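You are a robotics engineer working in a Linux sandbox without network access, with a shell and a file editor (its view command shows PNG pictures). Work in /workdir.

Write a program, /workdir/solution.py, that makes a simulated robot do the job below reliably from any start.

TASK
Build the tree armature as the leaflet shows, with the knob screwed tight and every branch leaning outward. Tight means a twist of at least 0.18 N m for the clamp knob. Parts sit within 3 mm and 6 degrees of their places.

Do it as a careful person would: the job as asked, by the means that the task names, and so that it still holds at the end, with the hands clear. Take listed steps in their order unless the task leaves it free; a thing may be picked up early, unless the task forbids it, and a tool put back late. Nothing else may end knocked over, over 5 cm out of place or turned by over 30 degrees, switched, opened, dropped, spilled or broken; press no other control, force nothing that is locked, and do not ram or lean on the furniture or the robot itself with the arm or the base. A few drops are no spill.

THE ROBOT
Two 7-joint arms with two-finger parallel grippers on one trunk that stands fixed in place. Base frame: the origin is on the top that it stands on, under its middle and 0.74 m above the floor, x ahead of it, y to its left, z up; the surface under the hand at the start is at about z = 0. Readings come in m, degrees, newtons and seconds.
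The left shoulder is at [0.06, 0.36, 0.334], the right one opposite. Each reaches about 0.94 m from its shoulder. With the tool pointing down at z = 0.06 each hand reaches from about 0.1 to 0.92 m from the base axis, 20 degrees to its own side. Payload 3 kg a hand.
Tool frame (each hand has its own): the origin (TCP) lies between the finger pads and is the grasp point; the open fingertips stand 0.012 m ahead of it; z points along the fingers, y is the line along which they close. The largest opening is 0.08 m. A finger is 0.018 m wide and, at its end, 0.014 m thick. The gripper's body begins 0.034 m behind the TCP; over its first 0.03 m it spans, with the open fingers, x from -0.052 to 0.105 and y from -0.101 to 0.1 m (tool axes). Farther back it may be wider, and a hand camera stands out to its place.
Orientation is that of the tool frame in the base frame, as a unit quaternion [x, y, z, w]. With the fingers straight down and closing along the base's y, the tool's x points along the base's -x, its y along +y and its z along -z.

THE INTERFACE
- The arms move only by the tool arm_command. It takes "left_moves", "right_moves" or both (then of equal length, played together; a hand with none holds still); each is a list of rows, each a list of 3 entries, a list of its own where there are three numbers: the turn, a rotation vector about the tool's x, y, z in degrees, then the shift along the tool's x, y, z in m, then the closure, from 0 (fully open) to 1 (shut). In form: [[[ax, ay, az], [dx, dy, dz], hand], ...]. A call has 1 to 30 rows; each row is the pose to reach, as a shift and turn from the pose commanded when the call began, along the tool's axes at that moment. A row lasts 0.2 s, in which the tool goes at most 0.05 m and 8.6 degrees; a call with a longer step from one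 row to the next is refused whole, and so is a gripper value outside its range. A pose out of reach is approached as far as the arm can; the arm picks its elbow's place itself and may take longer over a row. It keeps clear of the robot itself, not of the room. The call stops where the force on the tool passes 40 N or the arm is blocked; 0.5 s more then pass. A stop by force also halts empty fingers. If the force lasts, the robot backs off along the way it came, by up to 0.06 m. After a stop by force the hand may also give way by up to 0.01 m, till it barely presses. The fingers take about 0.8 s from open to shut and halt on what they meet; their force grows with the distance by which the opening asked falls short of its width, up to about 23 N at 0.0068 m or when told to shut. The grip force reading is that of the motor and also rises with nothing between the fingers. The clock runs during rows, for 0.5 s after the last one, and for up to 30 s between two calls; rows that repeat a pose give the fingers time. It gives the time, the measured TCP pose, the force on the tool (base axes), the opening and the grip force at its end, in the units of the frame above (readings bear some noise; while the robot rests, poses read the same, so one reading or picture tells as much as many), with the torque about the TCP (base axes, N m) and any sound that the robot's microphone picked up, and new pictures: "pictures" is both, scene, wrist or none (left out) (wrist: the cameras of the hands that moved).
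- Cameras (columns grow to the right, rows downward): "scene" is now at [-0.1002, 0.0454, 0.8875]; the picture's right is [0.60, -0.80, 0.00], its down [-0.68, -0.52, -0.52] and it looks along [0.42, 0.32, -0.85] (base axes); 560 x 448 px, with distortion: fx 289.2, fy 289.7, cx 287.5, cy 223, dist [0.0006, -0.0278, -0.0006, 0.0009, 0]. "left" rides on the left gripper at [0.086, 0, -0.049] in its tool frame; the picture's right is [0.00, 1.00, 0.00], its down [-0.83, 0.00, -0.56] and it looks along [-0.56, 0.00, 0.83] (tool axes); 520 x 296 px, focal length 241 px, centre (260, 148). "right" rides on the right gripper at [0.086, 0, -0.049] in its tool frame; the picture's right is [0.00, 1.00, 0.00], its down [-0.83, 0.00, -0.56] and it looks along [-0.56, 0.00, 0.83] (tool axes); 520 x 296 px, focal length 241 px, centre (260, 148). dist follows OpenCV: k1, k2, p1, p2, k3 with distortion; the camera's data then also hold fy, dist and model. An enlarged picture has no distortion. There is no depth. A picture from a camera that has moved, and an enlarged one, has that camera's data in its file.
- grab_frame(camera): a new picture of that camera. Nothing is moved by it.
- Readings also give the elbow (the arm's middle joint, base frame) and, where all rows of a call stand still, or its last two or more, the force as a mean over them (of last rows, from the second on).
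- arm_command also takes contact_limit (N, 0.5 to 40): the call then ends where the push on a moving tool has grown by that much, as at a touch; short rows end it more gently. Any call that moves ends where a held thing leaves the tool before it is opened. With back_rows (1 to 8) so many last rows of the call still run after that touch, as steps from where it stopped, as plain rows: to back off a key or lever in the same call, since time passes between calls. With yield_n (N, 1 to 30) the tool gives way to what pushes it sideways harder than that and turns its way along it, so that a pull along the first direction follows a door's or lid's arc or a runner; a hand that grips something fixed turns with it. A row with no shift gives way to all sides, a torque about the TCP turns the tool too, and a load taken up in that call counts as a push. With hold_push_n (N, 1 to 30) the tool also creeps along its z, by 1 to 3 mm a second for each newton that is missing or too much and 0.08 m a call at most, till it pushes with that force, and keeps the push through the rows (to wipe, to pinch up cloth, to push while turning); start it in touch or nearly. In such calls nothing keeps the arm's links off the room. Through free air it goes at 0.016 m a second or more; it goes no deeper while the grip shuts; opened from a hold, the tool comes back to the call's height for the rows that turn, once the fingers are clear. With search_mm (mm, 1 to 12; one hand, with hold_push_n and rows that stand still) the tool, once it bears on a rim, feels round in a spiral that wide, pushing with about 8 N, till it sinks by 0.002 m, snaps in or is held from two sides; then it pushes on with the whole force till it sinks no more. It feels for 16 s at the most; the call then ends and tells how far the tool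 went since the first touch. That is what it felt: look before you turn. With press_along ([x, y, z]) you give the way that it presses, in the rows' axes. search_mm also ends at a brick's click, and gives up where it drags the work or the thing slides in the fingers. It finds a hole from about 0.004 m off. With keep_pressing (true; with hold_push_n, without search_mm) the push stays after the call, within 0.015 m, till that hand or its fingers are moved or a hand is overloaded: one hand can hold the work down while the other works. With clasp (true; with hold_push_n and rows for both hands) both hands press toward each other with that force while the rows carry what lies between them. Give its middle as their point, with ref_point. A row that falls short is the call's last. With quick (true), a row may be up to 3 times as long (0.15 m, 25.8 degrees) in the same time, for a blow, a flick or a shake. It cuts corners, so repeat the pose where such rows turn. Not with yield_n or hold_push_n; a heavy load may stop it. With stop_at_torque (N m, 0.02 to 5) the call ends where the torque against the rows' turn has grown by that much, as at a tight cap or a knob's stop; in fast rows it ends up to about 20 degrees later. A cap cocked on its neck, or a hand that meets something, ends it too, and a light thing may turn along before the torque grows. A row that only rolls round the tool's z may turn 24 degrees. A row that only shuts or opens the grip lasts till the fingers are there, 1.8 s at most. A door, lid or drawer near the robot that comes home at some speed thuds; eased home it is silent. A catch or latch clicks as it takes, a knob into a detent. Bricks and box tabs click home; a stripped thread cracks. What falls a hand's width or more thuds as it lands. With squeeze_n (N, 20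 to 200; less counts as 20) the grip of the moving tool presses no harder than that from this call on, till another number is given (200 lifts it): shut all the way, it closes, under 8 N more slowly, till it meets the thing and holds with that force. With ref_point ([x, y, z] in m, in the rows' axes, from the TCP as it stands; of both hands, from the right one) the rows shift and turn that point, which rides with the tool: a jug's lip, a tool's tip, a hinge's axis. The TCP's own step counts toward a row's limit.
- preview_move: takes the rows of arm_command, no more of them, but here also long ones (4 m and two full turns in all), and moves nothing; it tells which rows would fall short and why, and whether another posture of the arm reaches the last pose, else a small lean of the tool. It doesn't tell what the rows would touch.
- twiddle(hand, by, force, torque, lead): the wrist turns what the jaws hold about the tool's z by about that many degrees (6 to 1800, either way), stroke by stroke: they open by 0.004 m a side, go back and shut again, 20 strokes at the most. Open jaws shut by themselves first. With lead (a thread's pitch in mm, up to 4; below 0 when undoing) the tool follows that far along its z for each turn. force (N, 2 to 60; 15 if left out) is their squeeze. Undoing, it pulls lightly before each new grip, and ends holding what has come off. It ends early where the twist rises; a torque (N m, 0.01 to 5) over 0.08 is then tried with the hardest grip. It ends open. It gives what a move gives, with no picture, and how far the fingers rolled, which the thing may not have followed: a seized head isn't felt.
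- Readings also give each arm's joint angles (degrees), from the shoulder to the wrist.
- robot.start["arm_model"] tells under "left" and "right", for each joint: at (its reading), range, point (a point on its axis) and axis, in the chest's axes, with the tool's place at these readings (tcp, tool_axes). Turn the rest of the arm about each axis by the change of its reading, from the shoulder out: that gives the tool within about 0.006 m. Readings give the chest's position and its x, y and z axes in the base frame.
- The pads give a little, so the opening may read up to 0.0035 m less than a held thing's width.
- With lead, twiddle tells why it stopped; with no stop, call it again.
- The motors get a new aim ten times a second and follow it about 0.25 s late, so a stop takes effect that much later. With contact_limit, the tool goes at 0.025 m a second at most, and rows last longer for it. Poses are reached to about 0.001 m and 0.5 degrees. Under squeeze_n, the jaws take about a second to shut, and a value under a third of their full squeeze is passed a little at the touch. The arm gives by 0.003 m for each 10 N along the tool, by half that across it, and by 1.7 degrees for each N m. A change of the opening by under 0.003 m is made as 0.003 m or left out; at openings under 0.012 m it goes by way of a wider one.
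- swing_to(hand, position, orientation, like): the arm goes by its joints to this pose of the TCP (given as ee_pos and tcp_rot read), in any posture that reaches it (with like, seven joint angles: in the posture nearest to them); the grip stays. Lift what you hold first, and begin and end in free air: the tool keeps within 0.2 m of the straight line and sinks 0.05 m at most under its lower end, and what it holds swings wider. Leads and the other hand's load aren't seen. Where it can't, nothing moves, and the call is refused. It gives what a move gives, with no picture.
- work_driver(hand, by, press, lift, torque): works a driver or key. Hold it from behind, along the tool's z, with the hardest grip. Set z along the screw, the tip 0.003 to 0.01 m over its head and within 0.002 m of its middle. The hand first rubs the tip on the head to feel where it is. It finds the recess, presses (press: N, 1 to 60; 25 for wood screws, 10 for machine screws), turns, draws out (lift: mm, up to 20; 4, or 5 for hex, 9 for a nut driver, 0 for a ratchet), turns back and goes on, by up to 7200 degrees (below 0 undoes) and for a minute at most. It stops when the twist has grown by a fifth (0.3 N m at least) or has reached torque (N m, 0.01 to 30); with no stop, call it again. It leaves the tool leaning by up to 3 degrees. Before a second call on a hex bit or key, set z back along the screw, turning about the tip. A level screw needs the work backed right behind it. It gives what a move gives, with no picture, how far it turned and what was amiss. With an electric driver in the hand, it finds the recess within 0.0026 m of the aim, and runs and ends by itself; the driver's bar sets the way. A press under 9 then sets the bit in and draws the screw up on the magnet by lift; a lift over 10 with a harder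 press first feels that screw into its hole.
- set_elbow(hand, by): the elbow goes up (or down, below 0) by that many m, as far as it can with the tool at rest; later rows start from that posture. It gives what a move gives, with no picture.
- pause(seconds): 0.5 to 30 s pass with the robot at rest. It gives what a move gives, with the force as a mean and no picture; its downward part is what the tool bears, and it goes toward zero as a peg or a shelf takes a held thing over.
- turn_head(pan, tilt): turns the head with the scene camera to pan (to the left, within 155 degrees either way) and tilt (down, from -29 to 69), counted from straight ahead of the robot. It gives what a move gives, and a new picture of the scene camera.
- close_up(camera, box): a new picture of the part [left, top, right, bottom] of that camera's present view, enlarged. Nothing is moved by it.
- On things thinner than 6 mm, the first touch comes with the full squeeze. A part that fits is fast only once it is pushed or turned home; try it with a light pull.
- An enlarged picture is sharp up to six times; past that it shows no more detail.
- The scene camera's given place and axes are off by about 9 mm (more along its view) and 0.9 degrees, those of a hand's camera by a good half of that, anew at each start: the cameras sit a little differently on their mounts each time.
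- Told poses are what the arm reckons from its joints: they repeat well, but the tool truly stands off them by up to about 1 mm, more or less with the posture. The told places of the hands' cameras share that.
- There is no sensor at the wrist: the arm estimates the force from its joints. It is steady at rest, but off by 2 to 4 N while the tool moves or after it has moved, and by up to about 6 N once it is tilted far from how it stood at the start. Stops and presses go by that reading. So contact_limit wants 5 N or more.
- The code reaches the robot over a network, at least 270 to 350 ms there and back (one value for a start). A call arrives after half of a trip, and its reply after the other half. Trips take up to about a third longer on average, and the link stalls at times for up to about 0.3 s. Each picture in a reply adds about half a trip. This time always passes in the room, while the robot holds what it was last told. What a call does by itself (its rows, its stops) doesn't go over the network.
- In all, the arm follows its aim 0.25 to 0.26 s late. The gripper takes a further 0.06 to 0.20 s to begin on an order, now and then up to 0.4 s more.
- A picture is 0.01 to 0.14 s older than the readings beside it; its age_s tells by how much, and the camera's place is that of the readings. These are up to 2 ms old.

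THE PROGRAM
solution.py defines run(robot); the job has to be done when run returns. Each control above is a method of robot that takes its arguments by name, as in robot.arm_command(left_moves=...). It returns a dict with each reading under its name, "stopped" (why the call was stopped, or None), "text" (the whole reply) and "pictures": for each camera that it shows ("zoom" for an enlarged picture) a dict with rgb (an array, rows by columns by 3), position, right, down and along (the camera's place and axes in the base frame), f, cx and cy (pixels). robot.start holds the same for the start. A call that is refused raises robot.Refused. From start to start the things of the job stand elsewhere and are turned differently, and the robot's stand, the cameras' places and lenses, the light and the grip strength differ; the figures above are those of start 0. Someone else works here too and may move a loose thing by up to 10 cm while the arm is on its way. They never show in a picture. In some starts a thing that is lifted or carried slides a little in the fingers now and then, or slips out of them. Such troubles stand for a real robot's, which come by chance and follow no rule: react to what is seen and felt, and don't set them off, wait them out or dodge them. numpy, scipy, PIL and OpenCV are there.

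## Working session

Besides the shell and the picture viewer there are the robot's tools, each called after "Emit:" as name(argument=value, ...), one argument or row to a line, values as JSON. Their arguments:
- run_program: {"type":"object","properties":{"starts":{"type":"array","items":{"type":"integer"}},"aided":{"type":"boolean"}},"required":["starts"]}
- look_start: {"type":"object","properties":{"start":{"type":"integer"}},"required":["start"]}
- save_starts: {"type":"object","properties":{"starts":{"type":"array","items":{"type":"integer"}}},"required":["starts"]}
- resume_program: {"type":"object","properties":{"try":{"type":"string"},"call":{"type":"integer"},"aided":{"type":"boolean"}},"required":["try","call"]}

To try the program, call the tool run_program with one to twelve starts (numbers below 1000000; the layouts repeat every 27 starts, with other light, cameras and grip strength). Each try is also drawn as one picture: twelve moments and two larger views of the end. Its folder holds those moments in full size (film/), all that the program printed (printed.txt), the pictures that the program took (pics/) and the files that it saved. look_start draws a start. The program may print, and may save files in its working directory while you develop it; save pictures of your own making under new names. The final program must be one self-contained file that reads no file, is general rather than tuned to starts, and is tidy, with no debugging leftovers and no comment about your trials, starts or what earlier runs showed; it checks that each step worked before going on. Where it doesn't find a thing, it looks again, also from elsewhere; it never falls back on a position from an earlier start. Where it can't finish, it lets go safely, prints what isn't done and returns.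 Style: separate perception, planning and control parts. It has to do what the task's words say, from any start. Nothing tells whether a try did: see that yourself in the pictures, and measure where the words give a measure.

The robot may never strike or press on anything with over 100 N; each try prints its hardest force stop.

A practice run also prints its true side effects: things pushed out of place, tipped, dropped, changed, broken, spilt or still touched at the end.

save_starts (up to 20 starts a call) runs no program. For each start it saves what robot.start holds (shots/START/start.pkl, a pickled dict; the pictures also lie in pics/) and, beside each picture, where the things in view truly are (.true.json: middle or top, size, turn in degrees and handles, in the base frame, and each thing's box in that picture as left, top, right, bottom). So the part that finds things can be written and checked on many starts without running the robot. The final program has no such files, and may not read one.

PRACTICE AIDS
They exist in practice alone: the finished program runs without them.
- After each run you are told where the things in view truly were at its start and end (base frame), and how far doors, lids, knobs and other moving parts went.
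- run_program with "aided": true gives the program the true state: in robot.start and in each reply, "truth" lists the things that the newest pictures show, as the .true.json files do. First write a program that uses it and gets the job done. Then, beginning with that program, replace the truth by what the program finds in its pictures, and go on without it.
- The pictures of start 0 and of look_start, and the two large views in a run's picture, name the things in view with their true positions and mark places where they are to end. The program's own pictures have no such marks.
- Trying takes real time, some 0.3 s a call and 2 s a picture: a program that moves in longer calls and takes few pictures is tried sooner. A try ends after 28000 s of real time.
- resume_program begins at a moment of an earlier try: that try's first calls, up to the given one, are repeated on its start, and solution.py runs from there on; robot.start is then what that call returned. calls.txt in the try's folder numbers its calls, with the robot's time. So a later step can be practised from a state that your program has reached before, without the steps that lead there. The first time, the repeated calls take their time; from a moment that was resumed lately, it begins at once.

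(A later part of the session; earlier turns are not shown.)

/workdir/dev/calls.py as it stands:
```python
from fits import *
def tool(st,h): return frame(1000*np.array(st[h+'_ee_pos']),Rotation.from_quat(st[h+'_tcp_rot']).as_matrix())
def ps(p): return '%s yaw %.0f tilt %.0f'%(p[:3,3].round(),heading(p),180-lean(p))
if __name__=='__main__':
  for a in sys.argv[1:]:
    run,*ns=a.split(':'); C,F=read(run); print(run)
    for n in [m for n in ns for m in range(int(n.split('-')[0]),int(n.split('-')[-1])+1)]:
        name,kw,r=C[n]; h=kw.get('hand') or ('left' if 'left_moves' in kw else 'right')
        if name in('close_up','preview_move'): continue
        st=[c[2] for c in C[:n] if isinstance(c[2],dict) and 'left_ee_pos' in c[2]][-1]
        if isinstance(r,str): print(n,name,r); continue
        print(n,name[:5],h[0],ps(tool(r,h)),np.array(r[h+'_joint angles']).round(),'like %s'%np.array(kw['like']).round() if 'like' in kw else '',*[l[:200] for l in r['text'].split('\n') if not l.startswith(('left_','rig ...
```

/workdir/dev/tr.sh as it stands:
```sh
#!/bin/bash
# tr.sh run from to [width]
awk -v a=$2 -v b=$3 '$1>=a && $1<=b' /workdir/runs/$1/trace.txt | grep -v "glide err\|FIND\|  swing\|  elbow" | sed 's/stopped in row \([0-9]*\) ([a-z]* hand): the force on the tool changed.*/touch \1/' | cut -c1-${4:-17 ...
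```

```bash
cd /workdir; cat src/c_perception.py
```

```text
# ---------------------------------------------------------------- perception

ON_TABLE = np.array([1, 1, 0, 0, 0, 1.0])
STANDING_SLACK = np.array([3, 3, 1, 0.1, 0.1, 3])
FALLEN_SLACK = np.array([8, 8, 12, 16, 16, 10.0])
SEATED_SLACK = np.array([0.7, 0.7, 0.8, 1.5, 1.5, 2.5])
POST_SLACK = np.array([0.4, 0.4, 0.4, 1.2, 1.2, 1.2])
HELD_SLACK = np.array([0.5, 0.8, 3, 0.7, 0.8, 2])
PLAY = 2 * SEATED_SLACK
SURE = 0.55
EDGE_NORMALS = circle(2, 16)[:8].astype(np.float32)
MAP_CELL = 3
MAP_X, MAP_Y = np.meshgrid(np.arange(0, 750, MAP_CELL), np.arange(-300, 870, MAP_CELL))


def edge_maps(image):
    """Edge strength from 0 to 1, in one map for each of eight directions of the normal."""
    dx, dy = (cv2.Sobel(image, cv2.CV_32F, i, 1 - i, scale=1 / 8) for i in (1, 0))
    xx, xy, yy = (cv2.GaussianBlur(p.sum(2), (0, 0), 1) for p in (dx * dx, dx * dy, dy * dy))
    angles = np.arange(8, dtype=np.float32)[:, None, None] * np.pi / 4
    across = np.sqrt(np.maximum((xx - yy) * np.cos(angles) + 2 * xy * np.sin(angles), 0))
    return across / (across + 0.04 + 0.3 * np.sqrt(xx + yy))


def shifted(picture, offset):
    return cv2.warpAffine(picture, np.c_[np.eye(2), offset], picture.shape[1::-1])


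def thin_edge_maps(image, grain):
    """Like edge_maps, but only one pixel wide, and with faint edges counting almost in full."""
    gradient = np.stack([cv2.Sobel(image, cv2.CV_32F, i, 1 - i, scale=1 / 8) for i in (1, 0)], -1)
    maps = []
    for normal in EDGE_NORMALS:
        along = normal[::-1] * np.float32((-1, 1))
        slope = sum(shifted(gradient @ normal, step * along) for step in (-1.5, 0, 1.5)) / 3
        slope = np.linalg.norm(slope, axis=2)
        height = np.maximum(slope - grain - 0.7 * np.linalg.norm(gradient @ along, axis=2), 0)
        crest = slope >= np.maximum(shifted(slope, normal), shifted(slope, -normal))
        maps.append(crest * height / (height + 0.03))
    return np.array(maps, np.float32)


def edge_channel(normals):
    return np.round(np.arctan2(normals[..., 1], normals[..., 0]) / np.pi * 8).astype(int) % 8


class Camera:
    """A hand's camera: its pose on the tool, its lens, and the table's colour as it sees it."""

    def __init__(self, picture, tool):
        axes = Rotation.from_matrix(np.c_[picture['right'], picture['down'], picture['along']]).as_matrix()
        self.mount = inverse(tool) @ frame(1000 * np.array(picture['position']), axes)
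        self.f, self.centre = picture['f'], np.array([picture['cx'], picture['cy']])
        self.size = np.array(picture['rgb'].shape[1::-1])
        self.white = None

    def box(self, tool, points):
        """The part of the picture to enlarge so that it shows the points, or all of it."""
        middle, half = self.size / 2, self.size / 2
        if points is not None:
            local = apply(inverse(tool @ self.mount), points)
            pixels = np.clip(local[:, :2] / np.maximum(local[:, 2:], 1) * self.f + self.centre, 0, self.size)
            half = half * np.clip(((np.ptp(pixels, axis=0) + 30) / self.size).max(), 0.3, 1)
            middle = np.clip((pixels.min(0) + pixels.max(0)) / 2, half, self.size - half)
        return [int(round(value)) for value in (*(middle - half), *(middle + half))]


class View:
    """One picture, with the pose of the tool that carried the camera."""

    def __init__(self, picture, camera, tool, opening):
        self.camera, self.tool = camera, tool
        self.f, self.centre = picture['f'], np.array([picture['cx'], picture['cy']]) - 0.5
        self.image = cv2.GaussianBlur(np.log(picture['rgb'].astype(np.float32) + 10), (0, 0), 0.8)
        self.size = np.array(self.image.shape[1::-1])
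        self.fingers = Thing('fingers', Kind(make_fingers(opening)), None, tool)
        self.grain = np.median(np.linalg.norm(np.diff(self.image, axis=1), axis=2))
        self.edges = edge_maps(self.image)

    @property
    def pose(self):
        return self.tool @ self.camera.mount

    def thin_edges(self):
        return thin_edge_maps(self.image, self.grain)

    def project(self, points):
        local = apply(inverse(self.pose), points)
        return local[..., :2] / np.maximum(local[..., 2:], 1) * self.f + self.centre

    def covers(self, pixels, border=3):
        return ((pixels > border) & (pixels < self.size - 1 - border)).all(-1)

    def scale(self, point):
        """Pixels per mm at a point."""
        return self.f / max(apply(inverse(self.pose), point)[2], 30)

    def colour(self, name):
        """Where the picture shows a colour, judged against the table."""
        red, green, blue = np.moveaxis(self.image - self.camera.white, 2, 0)
        warm, yellow = red - green, green - blue
        if name == 'dark':
            around = cv2.morphologyEx(green, cv2.MORPH_CLOSE, np.ones((51, 51)))
            return (green < around - 0.5) & (green < -0.55) & (np.abs(warm) < 0.12) & (yellow < 0.1)
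        return {'green': warm < -0.15,
                'grey': (np.abs(warm) < 0.1) & (np.abs(yellow) < 0.12),
                'yellow': (yellow > 0.42) & (warm > 0),
                'brown': (warm > 0.13) & (yellow > 0.13) & (yellow < 2.2 * warm),
                'wood': (warm > 0.02) & (yellow > 0.09) & (yellow > 1.55 * warm) & (yellow < 0.5)}[name]

    def clear(self, things=(), height=0):
        """Where neither the fingers nor these things hide what lies at a height."""
        mask = np.ones(self.size[::-1], np.uint8)
        for thing in [self.fingers, *things]:
            for solid in thing.shape.solids:
                corners = apply(thing.pose, solid)
                if corners[:, 2].max() > height - 3:
                    pixels = self.project(np.maximum(corners, (-np.inf, -np.inf, height)))
                    hull = cv2.convexHull(np.clip(pixels, -3000, 3000).round().astype(np.int32))
                    cv2.fillConvexPoly(mask, hull, 0)
                    cv2.polylines(mask, [hull], True, 0, 24 if thing is self.fingers else 3)
        return mask

    def sample(self, picture, points):
        """A picture's values at a grid of points in the room."""
        return cv2.remap(picture.astype(np.float32), self.project(points).astype(np.float32), None, cv2.INTER_LINEAR)

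    def weight(self, points, things):
        """How well the view shows a level grid of points: the steeper the better."""
        steep = unit(self.pose[:3, 3] - points)[..., 2] ** 3
        return steep * self.sample(self.clear(things, points[0, 0, 2]), points)


def table_colour(views):
    return np.median(np.vstack([view.image[view.clear() > 0] for view in views]), axis=0)


def in_sight(view, shape, pose, points, others):
    """Which of these points of a shape are in the picture, and not hidden by the fingers or other things."""
    eye, points = view.pose[:3, 3], apply(pose, points)
    seen, sight = view.covers(view.project(points)), apply(pose, shape.middle) - eye
    for thing in [view.fingers, *others]:
        nearest = eye + sight * np.clip((thing.middle - eye) @ sight / (sight @ sight), 0, 1)
        if np.linalg.norm(thing.middle - nearest) < thing.shape.radius + shape.radius:
            back = inverse(thing.pose)
            seen[seen] = ~thing.shape.hides(apply(back, points[seen]), apply(back, eye))
    return seen


def visible_samples(view, shape, pose, others):
    """The shape's edge samples that the view shows: their points and directions."""
    samples = shape.samples[shape.shown_to(apply(inverse(pose), view.pose[:3, 3]))]
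    samples = samples[in_sight(view, shape, pose, samples[:, 4], others)]
    return samples[:, 0], samples[:, 1]


def winding(view, pose, others):
    """How plainly a view shows turns of copper wire where a short branch in this pose has its bare foot."""
    spine = np.outer(np.arange(7, 39, 0.5), Z)
    warmth = view.sample(view.image[..., 0] - view.image[..., 2], apply(pose, spine)[None])[0]
    warmth[~in_sight(view, SHORT_BRANCH.shape, pose, spine, others)] = np.nan
    return np.nansum(np.maximum(warmth[8:-8] - np.maximum(warmth[:-16], warmth[16:]), 0))


def linearise(view, pose, samples, pivot):
    """Pixels and edge normals of samples, and how the pixels move with a nudge of the pivot."""
    points, directions = apply(pose, samples[0]), samples[1] @ pose[:3, :3].T
    pixels = view.project(points)
    normals = unit(view.project(points + 0.1 * directions) - pixels)[:, ::-1] * (1, -1)
    axes, arms = pivot[:3, :3].T, points - pivot[:3, 3]
    moves = [*axes, *(np.radians(np.cross(axis, arms)) for axis in axes)]
    return pixels, normals, np.stack([(view.project(points + 0.01 * m) - pixels) / 0.01 for m in moves], -1)


def nearest_edges(view, pixels, normals, spread, length):
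    """Offset (pixels) and strength of the likeliest edge of that length along each normal."""
    offsets = np.arange(-np.ceil(2.5 * spread) - 2, np.ceil(2.5 * spread) + 2.1, 0.5)
    profile = 0
    for side in np.linspace(-length / 2, length / 2, 5):
        at = (pixels + side * normals[:, ::-1] * (1, -1))[:, None] + offsets[:, None] * normals[:, None]
        profile = profile + cv2.remap(view.image, at.astype(np.float32), None, cv2.INTER_CUBIC,
                                      borderMode=cv2.BORDER_REPLICATE) / 5
    slope, offsets = np.linalg.norm(profile[:, 2:] - profile[:, :-2], axis=2), offsets[2:-2]
    before, here, after = slope[:, :-2], slope[:, 1:-1], slope[:, 2:]
    height = np.maximum(here - view.grain, 0)
    strength = ((here >= before) & (here > after)) * height / (height + 0.04)
    best = np.arange(len(pixels)), (strength * np.exp(-0.5 * (offsets / spread) ** 2)).argmax(1)
    fine = 0.25 * (before - after)[best] / np.minimum((before - 2 * here + after)[best], -1e-9)
    return offsets[best[1]] + np.clip(fine, -0.3, 0.3), strength[best]


def edge_equations(view, pose, samples, pivot, spread):
    """Weighted linear equations for the nudge that lays the samples on the picture's edges."""
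    pixels, normals, motion = linearise(view, pose, samples, pivot)
    scale = view.scale(apply(pose, samples[0].mean(0)))
    spread *= max(1, 0.25 * scale)
    offsets, strength = nearest_edges(view, pixels, normals, spread, max(4, 1.8 * scale))
    weight = strength / (1 + (offsets / spread) ** 2) / np.hypot(spread, 0.2 * scale)
    support = np.clip(4 * strength - 0.4, 0, 1) * (np.abs(offsets) < 0.8 + 0.15 * scale)
    return np.einsum('ni,nij->nj', normals, motion) * weight[:, None], offsets * weight, support


def coarse_search(view, pose, samples, pivot, slack):
    """The nudge, within the slack, that lays the most samples on edges of their direction."""
    every = 1 + len(samples[0]) // 160
    pixels, normals, motion = linearise(view, pose, (samples[0][::every], samples[1][::every]), pivot)
    _, sizes, ways = np.linalg.svd((motion * slack).reshape(-1, 6) / np.sqrt(len(pixels)), full_matrices=False)
    cell = max(1.5, np.prod(5 * np.maximum(sizes[:3], 1)) ** (1 / 3) / 19)
    ticks = [np.arange(-int(2.5 * s / cell), int(2.5 * s / cell) + 1) * cell / max(s, 1e-6) for s in sizes[:3]]
    grid = np.stack(np.meshgrid(*ticks), -1).reshape(-1, 3)
    grid = grid[(grid ** 2).sum(1) < 7.5]
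    steps = grid @ ways[:3] * slack
    moved = (pixels + (steps @ motion.reshape(-1, 6).T).reshape(len(steps), -1, 2)).round().astype(int)
    moved = np.clip(moved, 0, view.size - 1)
    maps = view.edges
    if cell > 2:
        maps = np.array([cv2.GaussianBlur(m, (0, 0), 0.4 * cell) for m in maps])
    scores = maps[edge_channel(normals), moved[..., 1], moved[..., 0]].mean(1) * (1 - 0.015 * (grid ** 2).sum(1))
    return steps[scores.argmax()], cell


class Match:
    """A fitted pose, the share of its edge samples that the picture bears out, and their number."""

    def __init__(self, pose, support=0.0, count=0):
        self.pose, self.support, self.count = pose, support, count


def fit(views, shape, guess, slack, others=(), pivot=None):
    """Fits a shape to pictures. The slack is the guess's likely error in the pivot's axes."""
    pivot = frame(guess[:3, 3]) if pivot is None else pivot
    slack = np.maximum(slack, 1e-3)
    local, total = inverse(pivot) @ guess, np.zeros(6)
    for spread in (None, 2.0, 1.5, 1.2, 1.0, 1.0):
        moved = pivot @ nudge(total)
        if spread in (None, 2.0, 1.2):
            shown = {view: visible_samples(view, shape, moved @ local, others) for view in views}
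            shown = {view: samples for view, samples in shown.items() if len(samples[0]) >= 12}
            if not shown:
                return Match(guess)
        if spread is None:
            best = max(shown, key=lambda view: len(shown[view][0]))
            total, cell = coarse_search(best, guess, shown[best], pivot, slack)
            continue
        equations = [edge_equations(view, moved @ local, samples, frame(moved[:3, 3], pivot[:3, :3]),
                                    max(spread, 0.6 * cell)) for view, samples in shown.items()]
        rows, offsets, support = map(np.concatenate, zip(*equations))
        cell /= 2
        total = total + np.linalg.solve(rows.T @ rows + np.diag(slack ** -2), rows.T @ offsets - total / slack ** 2)
    return Match(pivot @ nudge(total) @ local, support.mean(), len(offsets))


def edge_scores(view, maps, shape, poses):
    """For each of many poses of a shape, the mean of the edge maps along its edges that face the camera."""
    chosen = np.random.default_rng(0).permutation(np.flatnonzero(np.isinf(shape.ranges)))[:120]
    points, directions, *normals, _ = np.moveaxis(shape.samples[chosen], 1, 0)
    local = inverse(view.pose) @ poses
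    turns = local[:, :3, :3].transpose(0, 2, 1)
    points, directions = points @ turns + local[:, None, :3, 3], directions @ turns
    one, other = (np.einsum('psi,psi->ps', points, normal @ turns) < 0 for normal in normals)
    shown = np.where(shape.smooth[chosen], one != other, one | other)
    rays = points[..., :2] / np.maximum(points[..., 2:], 1)
    pixels = np.clip((rays * view.f + view.centre).round(), 0, view.size - 1).astype(int)
    channels = (edge_channel(directions[..., :2] - rays * directions[..., 2:]) + 4) % 8
    return (maps[channels, pixels[..., 1], pixels[..., 0]] * shown).sum(1) / (shown.sum(1) + 1)


def explore(views, shape, guess, others):
    """Searches all round a rough guess for the pose, however it leans, that lies best on the views' edges."""
    random, middle = np.random.default_rng(0), apply(guess, shape.middle)
    masks = [view.clear(others, apply(guess, shape.corners)[:, 2].max() + 10) for view in views]
    steps = np.zeros((1, 6))
    for blur, reaches in ((2.5, (1, 0.6)), (1.8, (0.45, 0.3)), (1.2, (0.2, 0.14)), (0.7, (0.1, 0.06))):
        maps = []
        for view, mask in zip(views, masks):
            spread = max(0.7, blur * view.scale(middle))
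            blurred = np.sqrt([spread * cv2.GaussianBlur(m, (0, 0), spread) for m in view.thin_edges])
            maps.append(np.where(mask, blurred, blurred.mean()))
        for reach in reaches:
            parent, one, other = steps[random.integers(len(steps), size=(3, 600))]
            children = parent + 0.4 * (one - other) + reach * FALLEN_SLACK * random.normal(size=parent.shape)
            steps = np.vstack([steps, children])
            poses = frame(middle) @ nudge(steps) @ frame(-middle) @ guess
            scores = sum(edge_scores(view, edges, shape, poses) for view, edges in zip(views, maps))
            steps = steps[np.argsort(-scores)[:40]]
    return poses[scores.argmax()]


def free_fits(views, kind, guess, others):
    """Fits of a part that may lie in any way: near a guess, all round it, and flat on the table.

    A short branch has the same outline from either end, so its wire has to tell which is which.
    """
    def merit(view):
        return len(visible_samples(view, shape, guess, others)[0]) * view.scale(apply(guess, shape.middle))

    def polish(pose, slack):
        match = fit(views, shape, pose, slack, others, frame(apply(pose, shape.middle)))
        if kind is SHORT_BRANCH:
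            ways = match.pose, match.pose @ END_FOR_END
            match.pose = min(ways, key=lambda way: sum(winding(view, way, others) for view in views))
        return match

    shape = kind.shape
    views = sorted(views, key=merit)[-4:]
    matches = [polish(pose, FALLEN_SLACK / 6) for pose in (guess, explore(views, shape, guess, others))]
    flat = kind.settled(matches[-1].pose, 12)
    return matches + ([] if flat is None else [polish(flat, ON_TABLE)])


def adjust(sightings, things):
    """Refines the cameras' mounts and the poses of things on the table, all together.

    A sighting is a view, a thing and its match in that view.
    """
    cameras = list(dict.fromkeys(view.camera for view, _, _ in sightings))
    unknowns = cameras + list(dict.fromkeys(thing for _, thing, _ in sightings))
    slack = np.concatenate([(5, 5, 5, 0.6, 0.6, 0.6) if u in cameras else 20 * ON_TABLE + 0.01 for u in unknowns])
    total = np.zeros(len(slack))
    seen = [inverse(view.pose) @ match.pose for view, _, match in sightings]
    samples = [visible_samples(view, thing.shape, match.pose, [t for t in things if t is not thing])
               for view, thing, match in sightings]
    for spread in (None, None, 2.0, 1.5, 1.2, 1.0, 1.0):
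        normal, right = np.diag(slack ** -2), -total / slack ** 2
        for (view, thing, _), local, points in zip(sightings, seen, samples):
            if spread is None:
                pixels, normals, motion = linearise(view, thing.pose, points, thing.pose)
                offsets = ((view.project(apply(view.pose @ local, points[0])) - pixels) * normals).sum(1) / 3
                rows = np.einsum('ni,nij->nj', normals, motion) / 3
            else:
                rows, offsets, _ = edge_equations(view, thing.pose, points, thing.pose, spread)
            eye = inverse(thing.pose) @ view.pose
            carry = 100 * np.array([difference(np.eye(4), eye @ nudge(-e / 100) @ inverse(eye)) for e in np.eye(6)]).T
            rows = np.hstack([rows @ carry, rows])
            at = np.concatenate([6 * unknowns.index(u) + np.arange(6) for u in (view.camera, thing)])
            normal[np.ix_(at, at)] += rows.T @ rows
            right[at] += rows.T @ offsets
        step = np.linalg.solve(normal, right)
        total += step
        for unknown, change in zip(unknowns, step.reshape(-1, 6)):
            if unknown in cameras:
                unknown.mount = unknown.mount @ nudge(change)
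            else:
                unknown.pose = unknown.pose @ nudge(change)


def top_view(views, colour, height, others):
    """A map of the table: which share of the views show the colour at that height."""
    points = np.dstack([MAP_X, MAP_Y, np.full(MAP_X.shape, height)])
    weights = np.array([view.weight(points, others) for view in views])
    return (weights * [view.sample(view.colour(colour), points) for view in views]).sum(0) / (weights.sum(0) + 0.02)


def peaks(found, count, least, apart):
    """The best of rows (score, x, y, yaw) that lie apart, as scores and poses."""
    poses = []
    while len(poses) < count and len(found) and found[:, 0].max() > least:
        score, x, y, yaw = found[found[:, 0].argmax()]
        poses.append((score, shift(x, y) @ turn(Z, yaw)))
        found = found[np.hypot(found[:, 1] - x, found[:, 2] - y) > apart]
    return poses


def spot(views, kind, others, count):
    """The likeliest poses of a kind of thing on the table, by its coloured pattern."""
    points = np.vstack([kind.inside, kind.outside])
    weights = np.r_[[1 / len(kind.inside)] * len(kind.inside), [-1 / len(kind.outside)] * len(kind.outside)]
    heights, layer = np.unique(points[:, 2].round(), return_inverse=True)
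    maps = np.array([top_view(views, kind.colour, height, others) for height in heights])
    size = np.linalg.norm(points[:, :2], axis=1).max()
    stride = 1 + int(size / 70)
    cells = stride * np.argwhere(maps[layer[0], ::stride, ::stride] > 0.3)
    found = []
    for yaw in np.arange(0, max(kind.symmetry, 1), min(15, 500 / size)):
        offsets = np.round(apply(turn(Z, yaw), points)[:, 1::-1] / MAP_CELL).astype(int)
        at = np.clip((cells - offsets[0])[:, None] + offsets, 0, np.array(MAP_X.shape) - 1)
        scores = maps[layer, at[..., 0], at[..., 1]] @ weights
        found.append(np.c_[scores, (cells - offsets[0])[:, ::-1] * MAP_CELL + (MAP_X[0, 0], MAP_Y[0, 0]),
                           np.full(len(cells), yaw)])
    return peaks(np.vstack(found), count, 0.25, 0.7 * size)


def outline_maps(views, height, others):
    """Maps of the edges on the table at a height, twice as fine as the colour maps."""
    xs, ys = (cv2.resize(grid.astype(np.float32), None, fx=2, fy=2) for grid in (MAP_X, MAP_Y))
    points = np.dstack([xs, ys, np.full(xs.shape, height)])
    weights = [cv2.erode(view.weight(points, others), np.ones((3, 3))) for view in views]
    maps = sum(edge_maps(view.sample(view.image, points)) * weight for view, weight in zip(views, weights))
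    return np.array([cv2.GaussianBlur(m, (0, 0), 0.8) for m in maps / (sum(weights) + 0.05)], np.float32)


def spot_outline(views, shape, rest, near, others):
    """The likeliest poses of a shape that lies in a given way, by its edges from above."""
    rest = shift(*-apply(rest, shape.middle)[:2]) @ rest
    samples = shape.samples[shape.shown_to(apply(inverse(rest), 2000 * Z))]
    samples = samples[::1 + len(samples) // 80]
    margin = int(2 * shape.radius / MAP_CELL) + 2
    maps = outline_maps(views, np.median(apply(rest, samples[:, 0])[:, 2]), others)
    maps, (rows, columns) = np.pad(maps, [(0, 0), (margin, margin), (margin, margin)]), MAP_X.shape
    yaws, scores = np.arange(0, 360, 5), []
    for yaw in yaws:
        pose = turn(Z, yaw) @ rest
        cells = np.round(2 * apply(pose, samples[:, 0])[:, :2] / MAP_CELL + 0.5).astype(int) + margin
        channels = edge_channel(np.cross(samples[:, 1] @ pose[:3, :3].T, Z))
        scores.append(sum(maps[channel, row::2, column::2][:rows, :columns]
                          for channel, (column, row) in zip(channels, cells)) / len(samples))
    worth = np.max(scores, 0) / (1 + np.hypot(MAP_X - near[0], MAP_Y - near[1]) / 1000)
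    found = np.dstack([worth, MAP_X, MAP_Y, yaws[np.argmax(scores, 0)]]).reshape(-1, 4)
    return [(score, pose @ rest) for score, pose in peaks(found, 2, 0.1, 12)]


def bar_maps(view, width, others):
    """Where the picture shows two edges side by side, a width apart on the table: a map for each direction."""
    pixels = np.dstack(np.meshgrid(*map(np.arange, view.size)))
    dip = -((pixels - view.centre) @ view.pose[2, :2] + view.f * view.pose[2, 2])
    half = width / 2 * np.maximum(dip, 1)[..., None] / (view.pose[2, 3] - 25)
    maps = []
    for normal, edges in zip(EDGE_NORMALS, view.thin_edges):
        edges = cv2.GaussianBlur(cv2.dilate(edges, np.ones((3, 3))), (0, 0), 1)
        sides = [cv2.remap(edges, np.float32(pixels + way * half), None, cv2.INTER_LINEAR) for way in (normal, -normal)]
        maps.append(np.sqrt(sides[0] * sides[1]))
    return np.where(view.clear([thing for thing in others if thing.kind not in (BOARD, HOLDER)], 15), maps, 0.2)


def bar_scores(bars, points, directions=None):
    """How plainly the views' bar maps show a bar through each point, in a given direction or in any."""
    total = 0
    for view, maps in bars.items():
        pixels = view.project(points)
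        column, row = np.moveaxis(np.clip(pixels.round(), 0, view.size - 1).astype(int), -1, 0)
        if directions is None:
            total = total + maps.max(0)[row, column]
        else:
            total = total + maps[(edge_channel(view.project(points + directions) - pixels) + 4) % 8, row, column]
    return total


def nearness(points, near):
    return 1 / (1 + np.linalg.norm((points - near)[..., :2], axis=-1) / 600)


def pointing(directions):
    """Poses whose z axes have these directions."""
    x = unit(np.cross(directions, (0.01, 0.02, 1)))
    return frame(0 * directions, np.stack([x, np.cross(directions, x), directions], -1))


def spot_rod(views, kind, near, others):
    """The likeliest poses of a rod, however it leans: from points on bars, by way of their directions."""
    bars = {view: bar_maps(view, 1.15 * kind.grips[0].width, others) for view in views}
    points = np.mgrid[-200:201:4, -200:201:4, 5:120:4].reshape(3, -1).T + near * (1, 1, 0)
    points = points[np.argsort(-bar_scores(bars, points) * nearness(points, near))[:2500]]
    ways = np.vstack([level(circle(2 * np.sqrt(1 - z * z), int(24 - 18 * z)), z) for z in np.linspace(0, 0.98, 6)])
    lines = points[:, None, None] + ways[:, None] * np.linspace(-14, 14, 5)[:, None]
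    scores = bar_scores(bars, lines, ways[:, None]).sum(2)
    chosen = scattered(scores.max(1) * nearness(points, near), points, 60, 7)
    anchors = frame(points[chosen]) @ pointing(ways[scores.argmax(1)[chosen]])
    spine = kind.inside
    tangents = unit(np.gradient(spine, axis=0))
    turns = np.array([turn(X, flip) @ turn(Z, roll) for flip in (0, 180) for roll in range(0, 360, 15)])
    poses = (anchors[:, None, None] @ turns[:, None] @ inverse(frame(spine) @ pointing(tangents))).reshape(-1, 4, 4)
    turns = poses[:, :3, :3].transpose(0, 2, 1)
    spines = spine @ turns + poses[:, None, :3, 3]
    scores = (bar_scores(bars, spines, tangents @ turns) * nearness(spines, near)).mean(1)
    scores[spines[..., 2].min(1) < -2] = 0
    return list(poses[scattered(scores, spines[:, ::4].reshape(len(poses), -1), 5, 30)])


def scattered(scores, places, count, apart):
    """The indices of the best scores whose places lie apart."""
    chosen, left = [], np.argsort(-scores)
    while len(chosen) < count and len(left):
        chosen.append(left[0])
        left = left[np.linalg.norm(places[left] - places[left[0]], axis=1) > apart]
    return chosen
```

```bash
cd /workdir/runs; for r in 017 018 019 020 021 022 023; do n=$(ls -d ${r}_* | wc -l); echo "== $r: $n runs"; for d in ${r}_*; do if [ -f $d/trace.txt ]; then i=$(grep -c INJECTED $d/trace.txt); s=$(grep "slipped" $d/trace.txt | sed 's/.*order the //; s/ has slipped.*//' | tr '\n' ','); [ -n "$s" ] && echo "$d inj=$i $s"; fi; done; done 2>/dev/null | cut -c1-150; cat ../dev/slips.py; grep -H "INJECTED" 025_*/trace.txt | cut -c1-110; df -h /workdir | tail -1
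```

```text
== 017: 8 runs
017_start1 inj=0 125 238s TROUBLE check_hold a part,
017_start7 inj=0 242 434s TROUBLE check_hold a part,257 457s TROUBLE check_hold a part,277 489s TROUBLE check_hold a part,
== 018: 12 runs
018_start0 inj=1 long branch,
018_start1 inj=0 spacer,
018_start2 inj=2 post,long branch,
018_start3 inj=1 spacer,
018_start36 inj=1 four-way hub,four-way hub,spacer,
018_start38 inj=3 spacer,two-way hub,long branch,
018_start39 inj=2 small ring,post,
018_start4 inj=0 two-way hub,long branch,
018_start5 inj=1 post,
018_start7 inj=0 post,
== 019: 12 runs
019_start0 inj=2 long branch,short branch,
019_start1 inj=3 post,post,spacer,long branch,long branch,
019_start2 inj=1 spacer,
019_start3 inj=2 large ring,long branch,
019_start36 inj=0 short branch,
019_start38 inj=2 knob,short branch,
019_start39 inj=2 post,long branch,
019_start4 inj=3 post,medium ring,four-way hub,short branch,
019_start5 inj=3 four-way hub,post,long branch,
019_start6 inj=3 spacer,two-way hub,long branch,
019_start7 inj=3 post,small ring,short branch,
== 020: 12 runs
020_start57 inj=0 long branch,
020_start60 inj=0 long branch,
020_start62 inj=0 long branch,
== 021: 12 runs
021_start81 inj=1 long branch,
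021_start82 inj=1 post,
021_start83 inj=1 post,
021_start84 inj=2 post,long branch,
021_start85 inj=2 four-way hub,long branch,long branch,long branch,short branch,
021_start86 inj=2 long branch,short branch,
021_start87 inj=3 post,long branch,short branch,
021_start88 inj=1 long branch,
021_start90 inj=1 post,
021_start91 inj=2 long branch,short branch,
021_start93 inj=1 long branch,
021_start94 inj=3 post,long branch,short branch,
== 022: 12 runs
022_start81 inj=2 long branch,long branch,short branch,
022_start82 inj=3 post,large ring,two-way hub,long branch,short branch,
022_start83 inj=3 post,long branch,long branch,short branch,short branch,short branch,
022_start84 inj=3 post,long branch,short branch,
022_start85 inj=2 long branch,long branch,long branch,long branch,short branch,
022_start86 inj=2 long branch,short branch,
022_start87 inj=1 post,large ring,
022_start88 inj=2 long branch,short branch,
022_start90 inj=3 post,post,long branch,long branch,long branch,short branch,
022_start91 inj=2 long branch,short branch,long branch,
022_start93 inj=2 long branch,short branch,
022_start94 inj=3 post,long branch,short branch,
== 023: 12 runs
023_start112 inj=0 four-way hub,two-way hub,two-way hub,
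023_start118 inj=0 short branch,short branch,
from calls import *
import re
for run in sorted(glob.glob('/workdir/runs/019_*')+glob.glob('/workdir/runs/02*_start*')):
    if not os.path.exists(run+'/trace.txt'): continue
    L=open(run+'/trace.txt').read().split('\n'); C=None
    for i,l in enumerate(L):
        m=re.match(r'(\d+) \d+s TROUBLE \w+ the (.*) has slipped out of the (\w+)',l)
        if m and not any('INJECTED' in x for x in L[max(0,i-5):i]):
            if C is None: C,F=read(os.path.basename(run))
            n=int(m[1]); nm=m[2]; T=None
            for j in range(n,min(n+25,len(C))):
                if isinstance(C[j][2],dict):
                    t=[t for t in truth_of(C,j,nm) if 'branch' not in nm or t['tilt']>4]
                    if t: T=t[0]
            print(os.path.basename(run)[:3],os.path.basename(run)[9:],n,nm,C[n][0][:5],'z %.0f'%(1000*C[n][2][m[3]+'_ee_pos'][2]),T and (T['tilt'],round(1000*T['centre'][2])))
025_start162/trace.txt:319 672s INJECTED DROP ('knob', 'high') [286.9 634.6 315.4]
025_start163/trace.txt:195 393s INJECTED DROP ('four-way hub', 'high') [425.9  91.7 315.7]
025_start163/trace.txt:354 869s INJECTED DROP ('long branch', 'high') [408.1 649.3 355.3]
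025_start164/trace.txt:262 498s INJECTED DROP ('knob', 'arrive') [452.3 150.  315.3]
025_start165/trace.txt:54 98s INJECTED DROP ('four-way hub', 'high') [377.   76.  315.2]
025_start165/trace.txt:435 969s INJECTED DROP ('short branch', 'high') [401.1 540.2 343.2]
025_start166/trace.txt:298 593s INJECTED DROP ('knob', 'high') [376.4 407.5 315.1]
025_start166/trace.txt:464 1062s INJECTED DROP ('short branch', 'high') [420.8 535.9 343.4]
025_start167/trace.txt:119 245s INJECTED DROP ('post', 'high') [378.4 527.4 381.8]
025_start167/trace.txt:479 1061s INJECTED DROP ('short branch', 'high') [407.8 606.5 343.3]
025_start168/trace.txt:269 514s INJECTED DROP ('knob', 'high') [312.5 555.5 315.2]
025_start168/trace.txt:436 974s INJECTED DROP ('short branch', 'arrive') [364.4 207.9 344. ]
025_start169/trace.txt:292 582s INJECTED DROP ('two-way hub', 'arrive') [403.8 195.7 315. ]
025_start169/trace.txt:362 880s INJECTED DROP ('long branch', 'high') [480.2 624.1 355.6]
025_start171/trace.txt:180 340s INJECTED DROP ('four-way hub', 'high') [386.7  90.1 315.1]
025_start171/trace.txt:341 796s INJECTED DROP ('long branch', 'arrive') [487.3 292.5 356.4]
025_start173/trace.txt:143 284s INJECTED DROP ('medium ring', 'arrive') [378.6 161.1 312. ]
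025_start173/trace.txt:341 822s INJECTED DROP ('long branch', 'high') [475.4 673.4 355.6]
025_start174/trace.txt:103 232s INJECTED DROP ('post', 'arrive') [349.4 112.5 381.3]
025_start174/trace.txt:362 885s INJECTED DROP ('long branch', 'high') [408.7 758.7 355.3]
025_start175/trace.txt:92 171s INJECTED DROP ('post', 'high') [395.9 412.6 381.6]
025_start175/trace.txt:342 789s INJECTED DROP ('long branch', 'arrive') [492.3 307.9 356.3]
/dev/vda        252G  4.5G   77G   6% /
```

View /workdir/runs/025_start171/film.png

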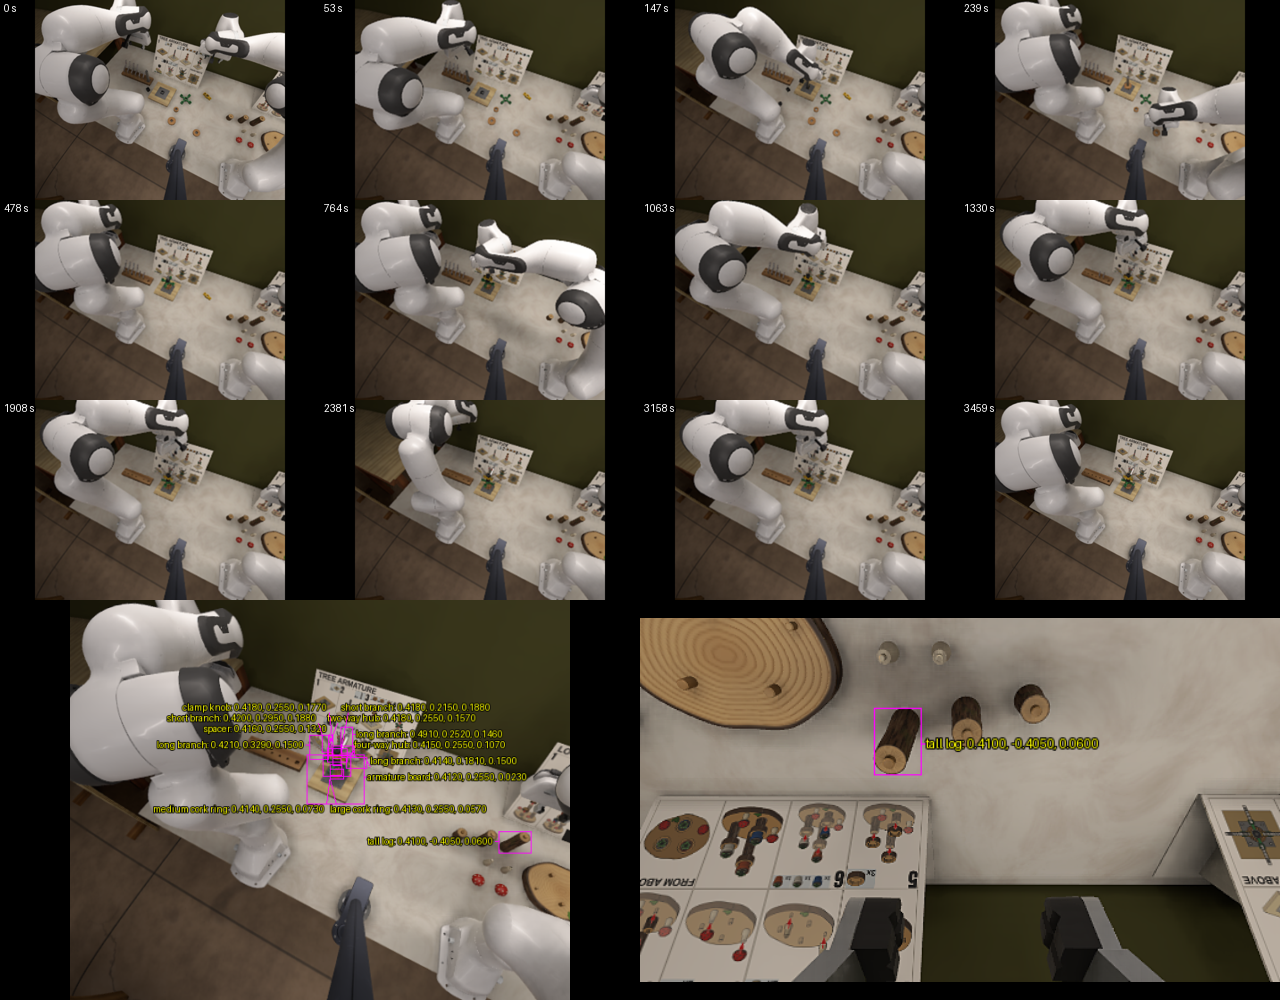

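```bash
cd /workdir/dev; ./tr.sh 025_start171 341 420 200 | head -50; grep FIND ../runs/025_start171/trace.txt | head -1; grep "fit  board" ../runs/025_start171/trace.txt | tail -1;  grep FIND ../runs/025_start168/trace.txt | head -1; grep "fit  board" ../runs/025_start168/trace.txt | tail -1; ./tr.sh 025_start168 436 520 200 | head -40
```

```text
341 796s INJECTED DROP ('long branch', 'arrive') [487.3 292.5 356.4]
342 797s SOUND heard: thud
344 800s TROUBLE order the long branch has slipped out of the left hand
360 824s RECOVER long branch 3 [502.3 271.2  39.8] lean 108 ['0.88/153 [711. 629.  35.]', '0.88/345 [509. 279.  -1.]', '0.84/153 [714. 604.  32.]', '0.83/400 [509. 280.   3.]'] 17s
360 824s TROUBLE make_room the long branch is out of reach
375 869s RECOVER long branch 3 [510.5 269.9  18.5] lean 129 ['0.86/437 [510. 270.  18.]', '0.84/335 [508. 279.  -1.]', '0.84/440 [510. 270.  18.]', '0.80/153 [722. 614.  23.]'] 19s
375 869s TROUBLE make_room the long branch is out of reach
390 915s RECOVER long branch 3 [509.3 278.2  21.4] lean 121 ['0.94/153 [726. 638.   7.]', '0.93/153 [735. 644.  -2.]', '0.91/356 [508. 278.   1.]', '0.85/377 [509. 276.   3.]'] 17s
390 915s TROUBLE make_room the long branch is out of reach
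405 960s RECOVER long branch 3 [500.5 271.6  20.3] lean 52 ['0.89/376 [509. 276.   4.]', '0.86/369 [507. 287.  -7.]', '0.86/346 [509. 276.   4.]', '0.86/346 [509. 276.   4.]'] 16s
405 960s TROUBLE make_room the long branch is out of reach
420 1004s RECOVER long branch 3 False ['0.93/108 [709. 631.  25.]', '0.93/153 [702. 624.  32.]', '0.92/360 [508. 281.   1.]', '0.92/395 [509. 277.   2.]'] 17s
43 66s FIND [('leaflet', array([615., 248.])), ('holder', array([415., 545.])), ('large rin', array([182., 116.])), ('medium ri', array([178., -67.])), ('small rin', array([277., 122.])), ('four-way ', array([387.,  90.])), ('two-way h', array([481., -50.])), ('spacer', array([337., 396.])), ('knob', array([203., 390.]))] missing []
1179 3450s   fit  board 0.94/127 [ 0.   0.  -0.3  0.   0.  -0.1] at [412.  254.4  -0.3] 
43 66s FIND [('leaflet', array([623., 321.])), ('holder', array([420., 562.])), ('large rin', array([179.,  28.])), ('medium ri', array([277., -20.])), ('small rin', array([236.,  96.])), ('four-way ', array([438.,  96.])), ('two-way h', array([401., -49.])), ('spacer', array([295., 440.])), ('knob', array([297., 542.]))] missing []
1098 3125s   fit  board 0.92/120 [ 0.1 -0.3 -0.4  0.  -0.   0.1] at [393.5 158.5  -0.4] 
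436 974s INJECTED DROP ('short branch', 'arrive') [364.4 207.9 344. ]
437 976s SOUND heard: thud, thud
439 979s TROUBLE order the short branch has slipped out of the left hand
455 1001s RECOVER short branch 3 [367.4 207.7  23.6] lean 90 ['0.97/70 [392. 240.  -7.]', '0.95/101 [377. 215.  18.]', '0.93/121 [377. 214.  21.]', '0.93/71 [376. 227.  -7.]'] 12s
455 1001s TROUBLE make_room the short branch is out of reach
470 1042s RECOVER short branch 3 [398.6 233.3  20.5] lean 114 ['0.98/88 [379. 216.  18.]', '0.97/114 [376. 214.  23.]', '0.95/102 [375. 213.  22.]', '0.94/81 [391. 240.  -3.]'] 19s
470 1042s TROUBLE make_room the short branch is out of reach
485 1085s RECOVER short branch 3 [398.2 233.4  20.8] lean 113 ['0.95/101 [376. 214.  20.]', '0.93/108 [377. 215.  22.]', '0.92/108 [378. 216.  21.]', '0.92/88 [380. 217.  15.]'] 17s
485 1085s TROUBLE make_room the short branch is out of reach
500 1129s RECOVER short branch 3 [376.1 214.7  25.2] lean 82 ['0.99/112 [376. 214.  20.]', '0.99/86 [377. 214.  18.]', '0.94/113 [376. 215.  24.]', '0.93/103 [376. 215.  25.]'] 15s
500 1129s TROUBLE make_room the short branch is out of reach
515 1173s RECOVER short branch 3 [376.  214.7  24.2] lean 82 ['0.96/110 [378. 215.  20.]', '0.96/115 [376. 215.  24.]', '0.96/79 [377. 215.  15.]', '0.96/82 [379. 217.  16.]'] 19s
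515 1173s TROUBLE make_room the short branch is out of reach
```

```bash
cd /workdir/dev; cat t_rec.py fits.py t_why.py ed.py; sed -n 1,200p t_mock.py | cut -c1-200; ls ../runs/*/log.pkl | wc -l
```

```text
from recset import *
ff=Scene.weigh; got=[]
def ff1(*a): m=ff(*a); got.append(m); return m
Scene.weigh=ff1; ims=[]
for n in [n for a in sys.argv[1:] for n in names(a)]:
    sc,part,V,close,c,T=load(n); V=V[:int(os.environ.get('NV',3))]; t0=time.time(); got.clear(); sc.recover(V,part,-9); found=part.pose
    R=[(w,np.linalg.norm(apply(p,part.shape.middle)-c),p) for w,p in got]
    b=[r for r in R if r[2] is found][0]; good=max([r[0] for r in R if r[1]<6],default=0); bad=max([r[0] for r in R if r[1]>15],default=0)
    out='%s %-12s %d: %.2f err %.0f | good %.2f bad %.2f'%(n[4:],part.name,len(V),*b[:2],good,bad)
    if close: ok=sc.verify(close,part); z=part.corners[:,2]; out+=' | close %d err %.0f dz %.0f %.0f'%(ok,np.linalg.norm(part.middle-c),z.min()-1000*T['foot_top_z'][0],z.max()-1000*T['foot_top_z'][1])
    print(out,'%.0fs'%(time.time()-t0),'' if b[1]<5 else '<<<',flush=True)
    if os.environ.get('DRAW'):
        for v in V[:3]:
            im=draw.base(v,2.5); draw.dots(im,k,v,part.shape,found,sc.known(part),2.5); u=(v.project(c)*2.5).astype(int); ims.append(cv2.getRectSubPix(im,(440,340),(int(u[0]),int(u[1]))))
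if ims: draw.grid(ims,3)
import sys,time,pickle,os; sys.path.insert(0,'/workdir/dev'); sys.path.insert(0,'/workdir/tmp')
import cv2,glob,numpy as np
import k,draw
from k import *
np.set_printoptions(precision=1,suppress=True,linewidth=200)
def read(run):
    run=sorted(glob.glob(f'/workdir/runs/{run}'))[0]; C=[]; F=[]
    with open(run+'/log.pkl','rb') as f:
        while True:
            try: n,kw,r=pickle.load(f)
            except (EOFError,pickle.UnpicklingError): break
            if n=='fit': F.append(kw)
            else: C.append((n,kw,r))
    return C,F
class Cam: pass
def view_of(C,f):
    p=dict(C[f['n']][2]['pictures']['zoom']); p['rgb']=cv2.imdecode(p['rgb'],1); c=Cam(); c.mount,c.white=f['mount'],f['white']
    return View(p,c,f['tool'],f['opening'])
def setup(f):
    sc=Scene()
    for t,p in zip(sc.things,f['poses']): t.carrier=None; t.local=p
    t=sc.things[f['thing']]; mem=[sc.things[i] for i in f['members']]; shape=Shape()
    for m in mem: shape.join(m.shape,inverse(t.pose)@m.pose)
    return sc,t,shape,sc.known(*mem)
NAMES=[t.name for t in Scene().things]
def show(C,f,pose=None,s=1.3,txt=''):
    v=view_of(C,f); sc,t,shape,others=setup(f); im=draw.base(v,s); draw.dots(im,k,v,shape,f['result'] if pose is None else pose,others,s)
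    cv2.putText(im,f"{f['n']} {t.name} {f['support']:.2f} {txt}",(4,16),0,0.55,(255,0,0),2); return im
def truth_of(C,n,name):
    return [t for t in C[n][2].get('truth') or [] if name.split()[0] in t['name'] and name.split()[-1] in t['name']]
if __name__=='__main__':
    ims=[]
    for a in sys.argv[1:]:
        run,*ns=a.split(':'); C,F=read(run)
        for n in ns:
            n,_,nm=n.partition('/'); ims+=[show(C,f) for f in F if f['n']==int(n) and nm in NAMES[f['thing']]][-1:]
    draw.grid(ims,2)
from t_lie import *
ims=[]
for n in sys.argv[1:]:
    sc,part,pl,s,c=case(n); rows=[]
    for g0 in rough_grips(part)+part.kind.grips:
        for tilt in TILTS:
            g=g0.variant(tilt,True); goal=part.pose@g.pose
            if lean(goal)<115: continue
            hover=frame(HOVER*unit(Z-goal[2,1]*goal[:3,1]))@goal; balls=hand_balls(goal,g.opening); rise=np.r_[hover[:3,3]-goal[:3,3],0]
            sw=np.vstack([balls+x*rise for x in np.linspace(0,1,11)])
            gaps=[(round(float(thing_gaps(sw,[t]).min()),1),t.name,int(thing_gaps(sw,[t]).argmin()%len(balls))) for t in sc.known()]
            rows.append((min(min(gaps)[0],lowest(balls)),tilt,goal,hover,g,sorted(gaps)[:2],lowest(balls)))
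    rows.sort(key=lambda r:-r[0]); print(n,part.middle)
    for m,tilt,goal,hover,g,gaps,low in rows[:4]:
        print('  tilt',tilt,goal[:3,3],'yaw %.0f'%heading(goal),gaps,'low %.1f'%low,[round(pl.route(h,goal,hover,g.opening,part).cost,1) for h in pl.hands])
    im=np.full((450,450,3),255,np.uint8); o=part.middle[:2]
    P=lambda p:((np.array(p)[...,:2]-o)*(1,-1)*1.3+225).astype(np.int32)
    for t in sc.known():
        for so in t.shape.solids: cv2.polylines(im,[cv2.convexHull(P(apply(t.pose,so)))],True,(0,0,255) if t is part else (0,0,0))
    ims.append(im)
cv2.imwrite('/workdir/tmp/m.png',np.hstack(ims))
def sub(p,a,b):
    p='/workdir/src/'+p+'.py'; s=open(p).read(); assert s.count(a)==1,(p,a,s.count(a)); open(p,'w').write(s.replace(a,b))
def between(p,a,z,b):
    p='/workdir/src/'+p+'.py'; s=open(p).read(); assert s.count(a)==1,(p,a,s.count(a)); i=s.index(a); j=s.index(z,i+1) if z else len(s); open(p,'w').write(s[:i]+b+s[j:])
from plot import *
import k,draw
class Fake:
    class Refused(Exception): pass
    def __init__(s,st): s.start=dict(st); s.st=dict(st); s.n=0
    def put(s,h,p):
        s.st=dict(s.st); s.st[h+'_ee_pos']=list(p[:3,3]/1000); s.st[h+'_tcp_rot']=list(Rotation.from_matrix(p[:3,:3]).as_quat()); s.st['stopped']=None
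    def arm_command(s,**kw):
        for h in('left','right'):
            if h+'_moves' in kw:
                r=kw[h+'_moves']; assert len(r)<=30 or print('rows',len(r)) is None
                s.put(h,tool(s.st,h)@nudge(np.r_[1000*np.array(r[-1][1]),r[-1][0]])); s.st[h+'_grip_width']=max(0.08*(1-r[-1][2]),s.w/1000 if r[-1][2]==1 else 0)
        return s.st
    def swing_to(s,hand,position,orientation,like):
        s.put(hand,frame(1000*np.array(position),Rotation.from_quat(orientation).as_matrix())); s.st[hand+'_joint angles']=like; s.sw=max(getattr(s,'sw',0),abs(like[2])); return s.st
    def preview_move(s,**kw): return dict(text="")
    def set_elbow(s,**kw): return s.st
    def twiddle(s,**kw): return dict(s.st,stopped='torque asked')
ims=[]
for s in sys.argv[1:]:
    t0=time.time(); st,sc=scene_of(s); st['pictures']=pickle.load(open('/workdir/shots/3/start.pkl','rb'))['pictures']
    F=Fake(st); F.w=0; job=Job(F); job.scene.__dict__.update(sc.__dict__); job.survey=job.planner.fence_in
    k.Hand.look=lambda s,p=None:1; k.Scene.refit=lambda *a,**kw:True; k.Scene.shows=lambda *a:True
    out=[]; pl=job.planner
    def reach(part,*a,_f=job.reach,**kw):
        r=_f(part,*a,**kw); F.w=r.grip.width; out.append(" %s:%s%.0f%s/%.1f"%(part.name[:3],r.hand.side[0],180-lean(r.goal),"b" if r.grip.pose[0,0]<0 and "branch" in part.name else "",r.cost)); return
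    def fetch(step,_f=job.fetch):
        h,seat=_f(step); out.append('>%.1f'%pl.placing(h,Grip(inverse(step.part.local),h.opening),step)[1].cost)
        if step.part.kind is POST: ims.append(plot(job.scene,txt=str(int(s)%27)))
        return h,seat
    job.reach=reach; job.fetch=fetch
    try: job.build()
    except Trouble as e: out.append(' FAIL %s'%e)
    print(int(s)%27,job.scene.board.pose[:2,3],''.join(out),'%.0fs swivel %.0f'%(time.time()-t0,F.sw),flush=True)
draw.grid(ims,5)
115
```

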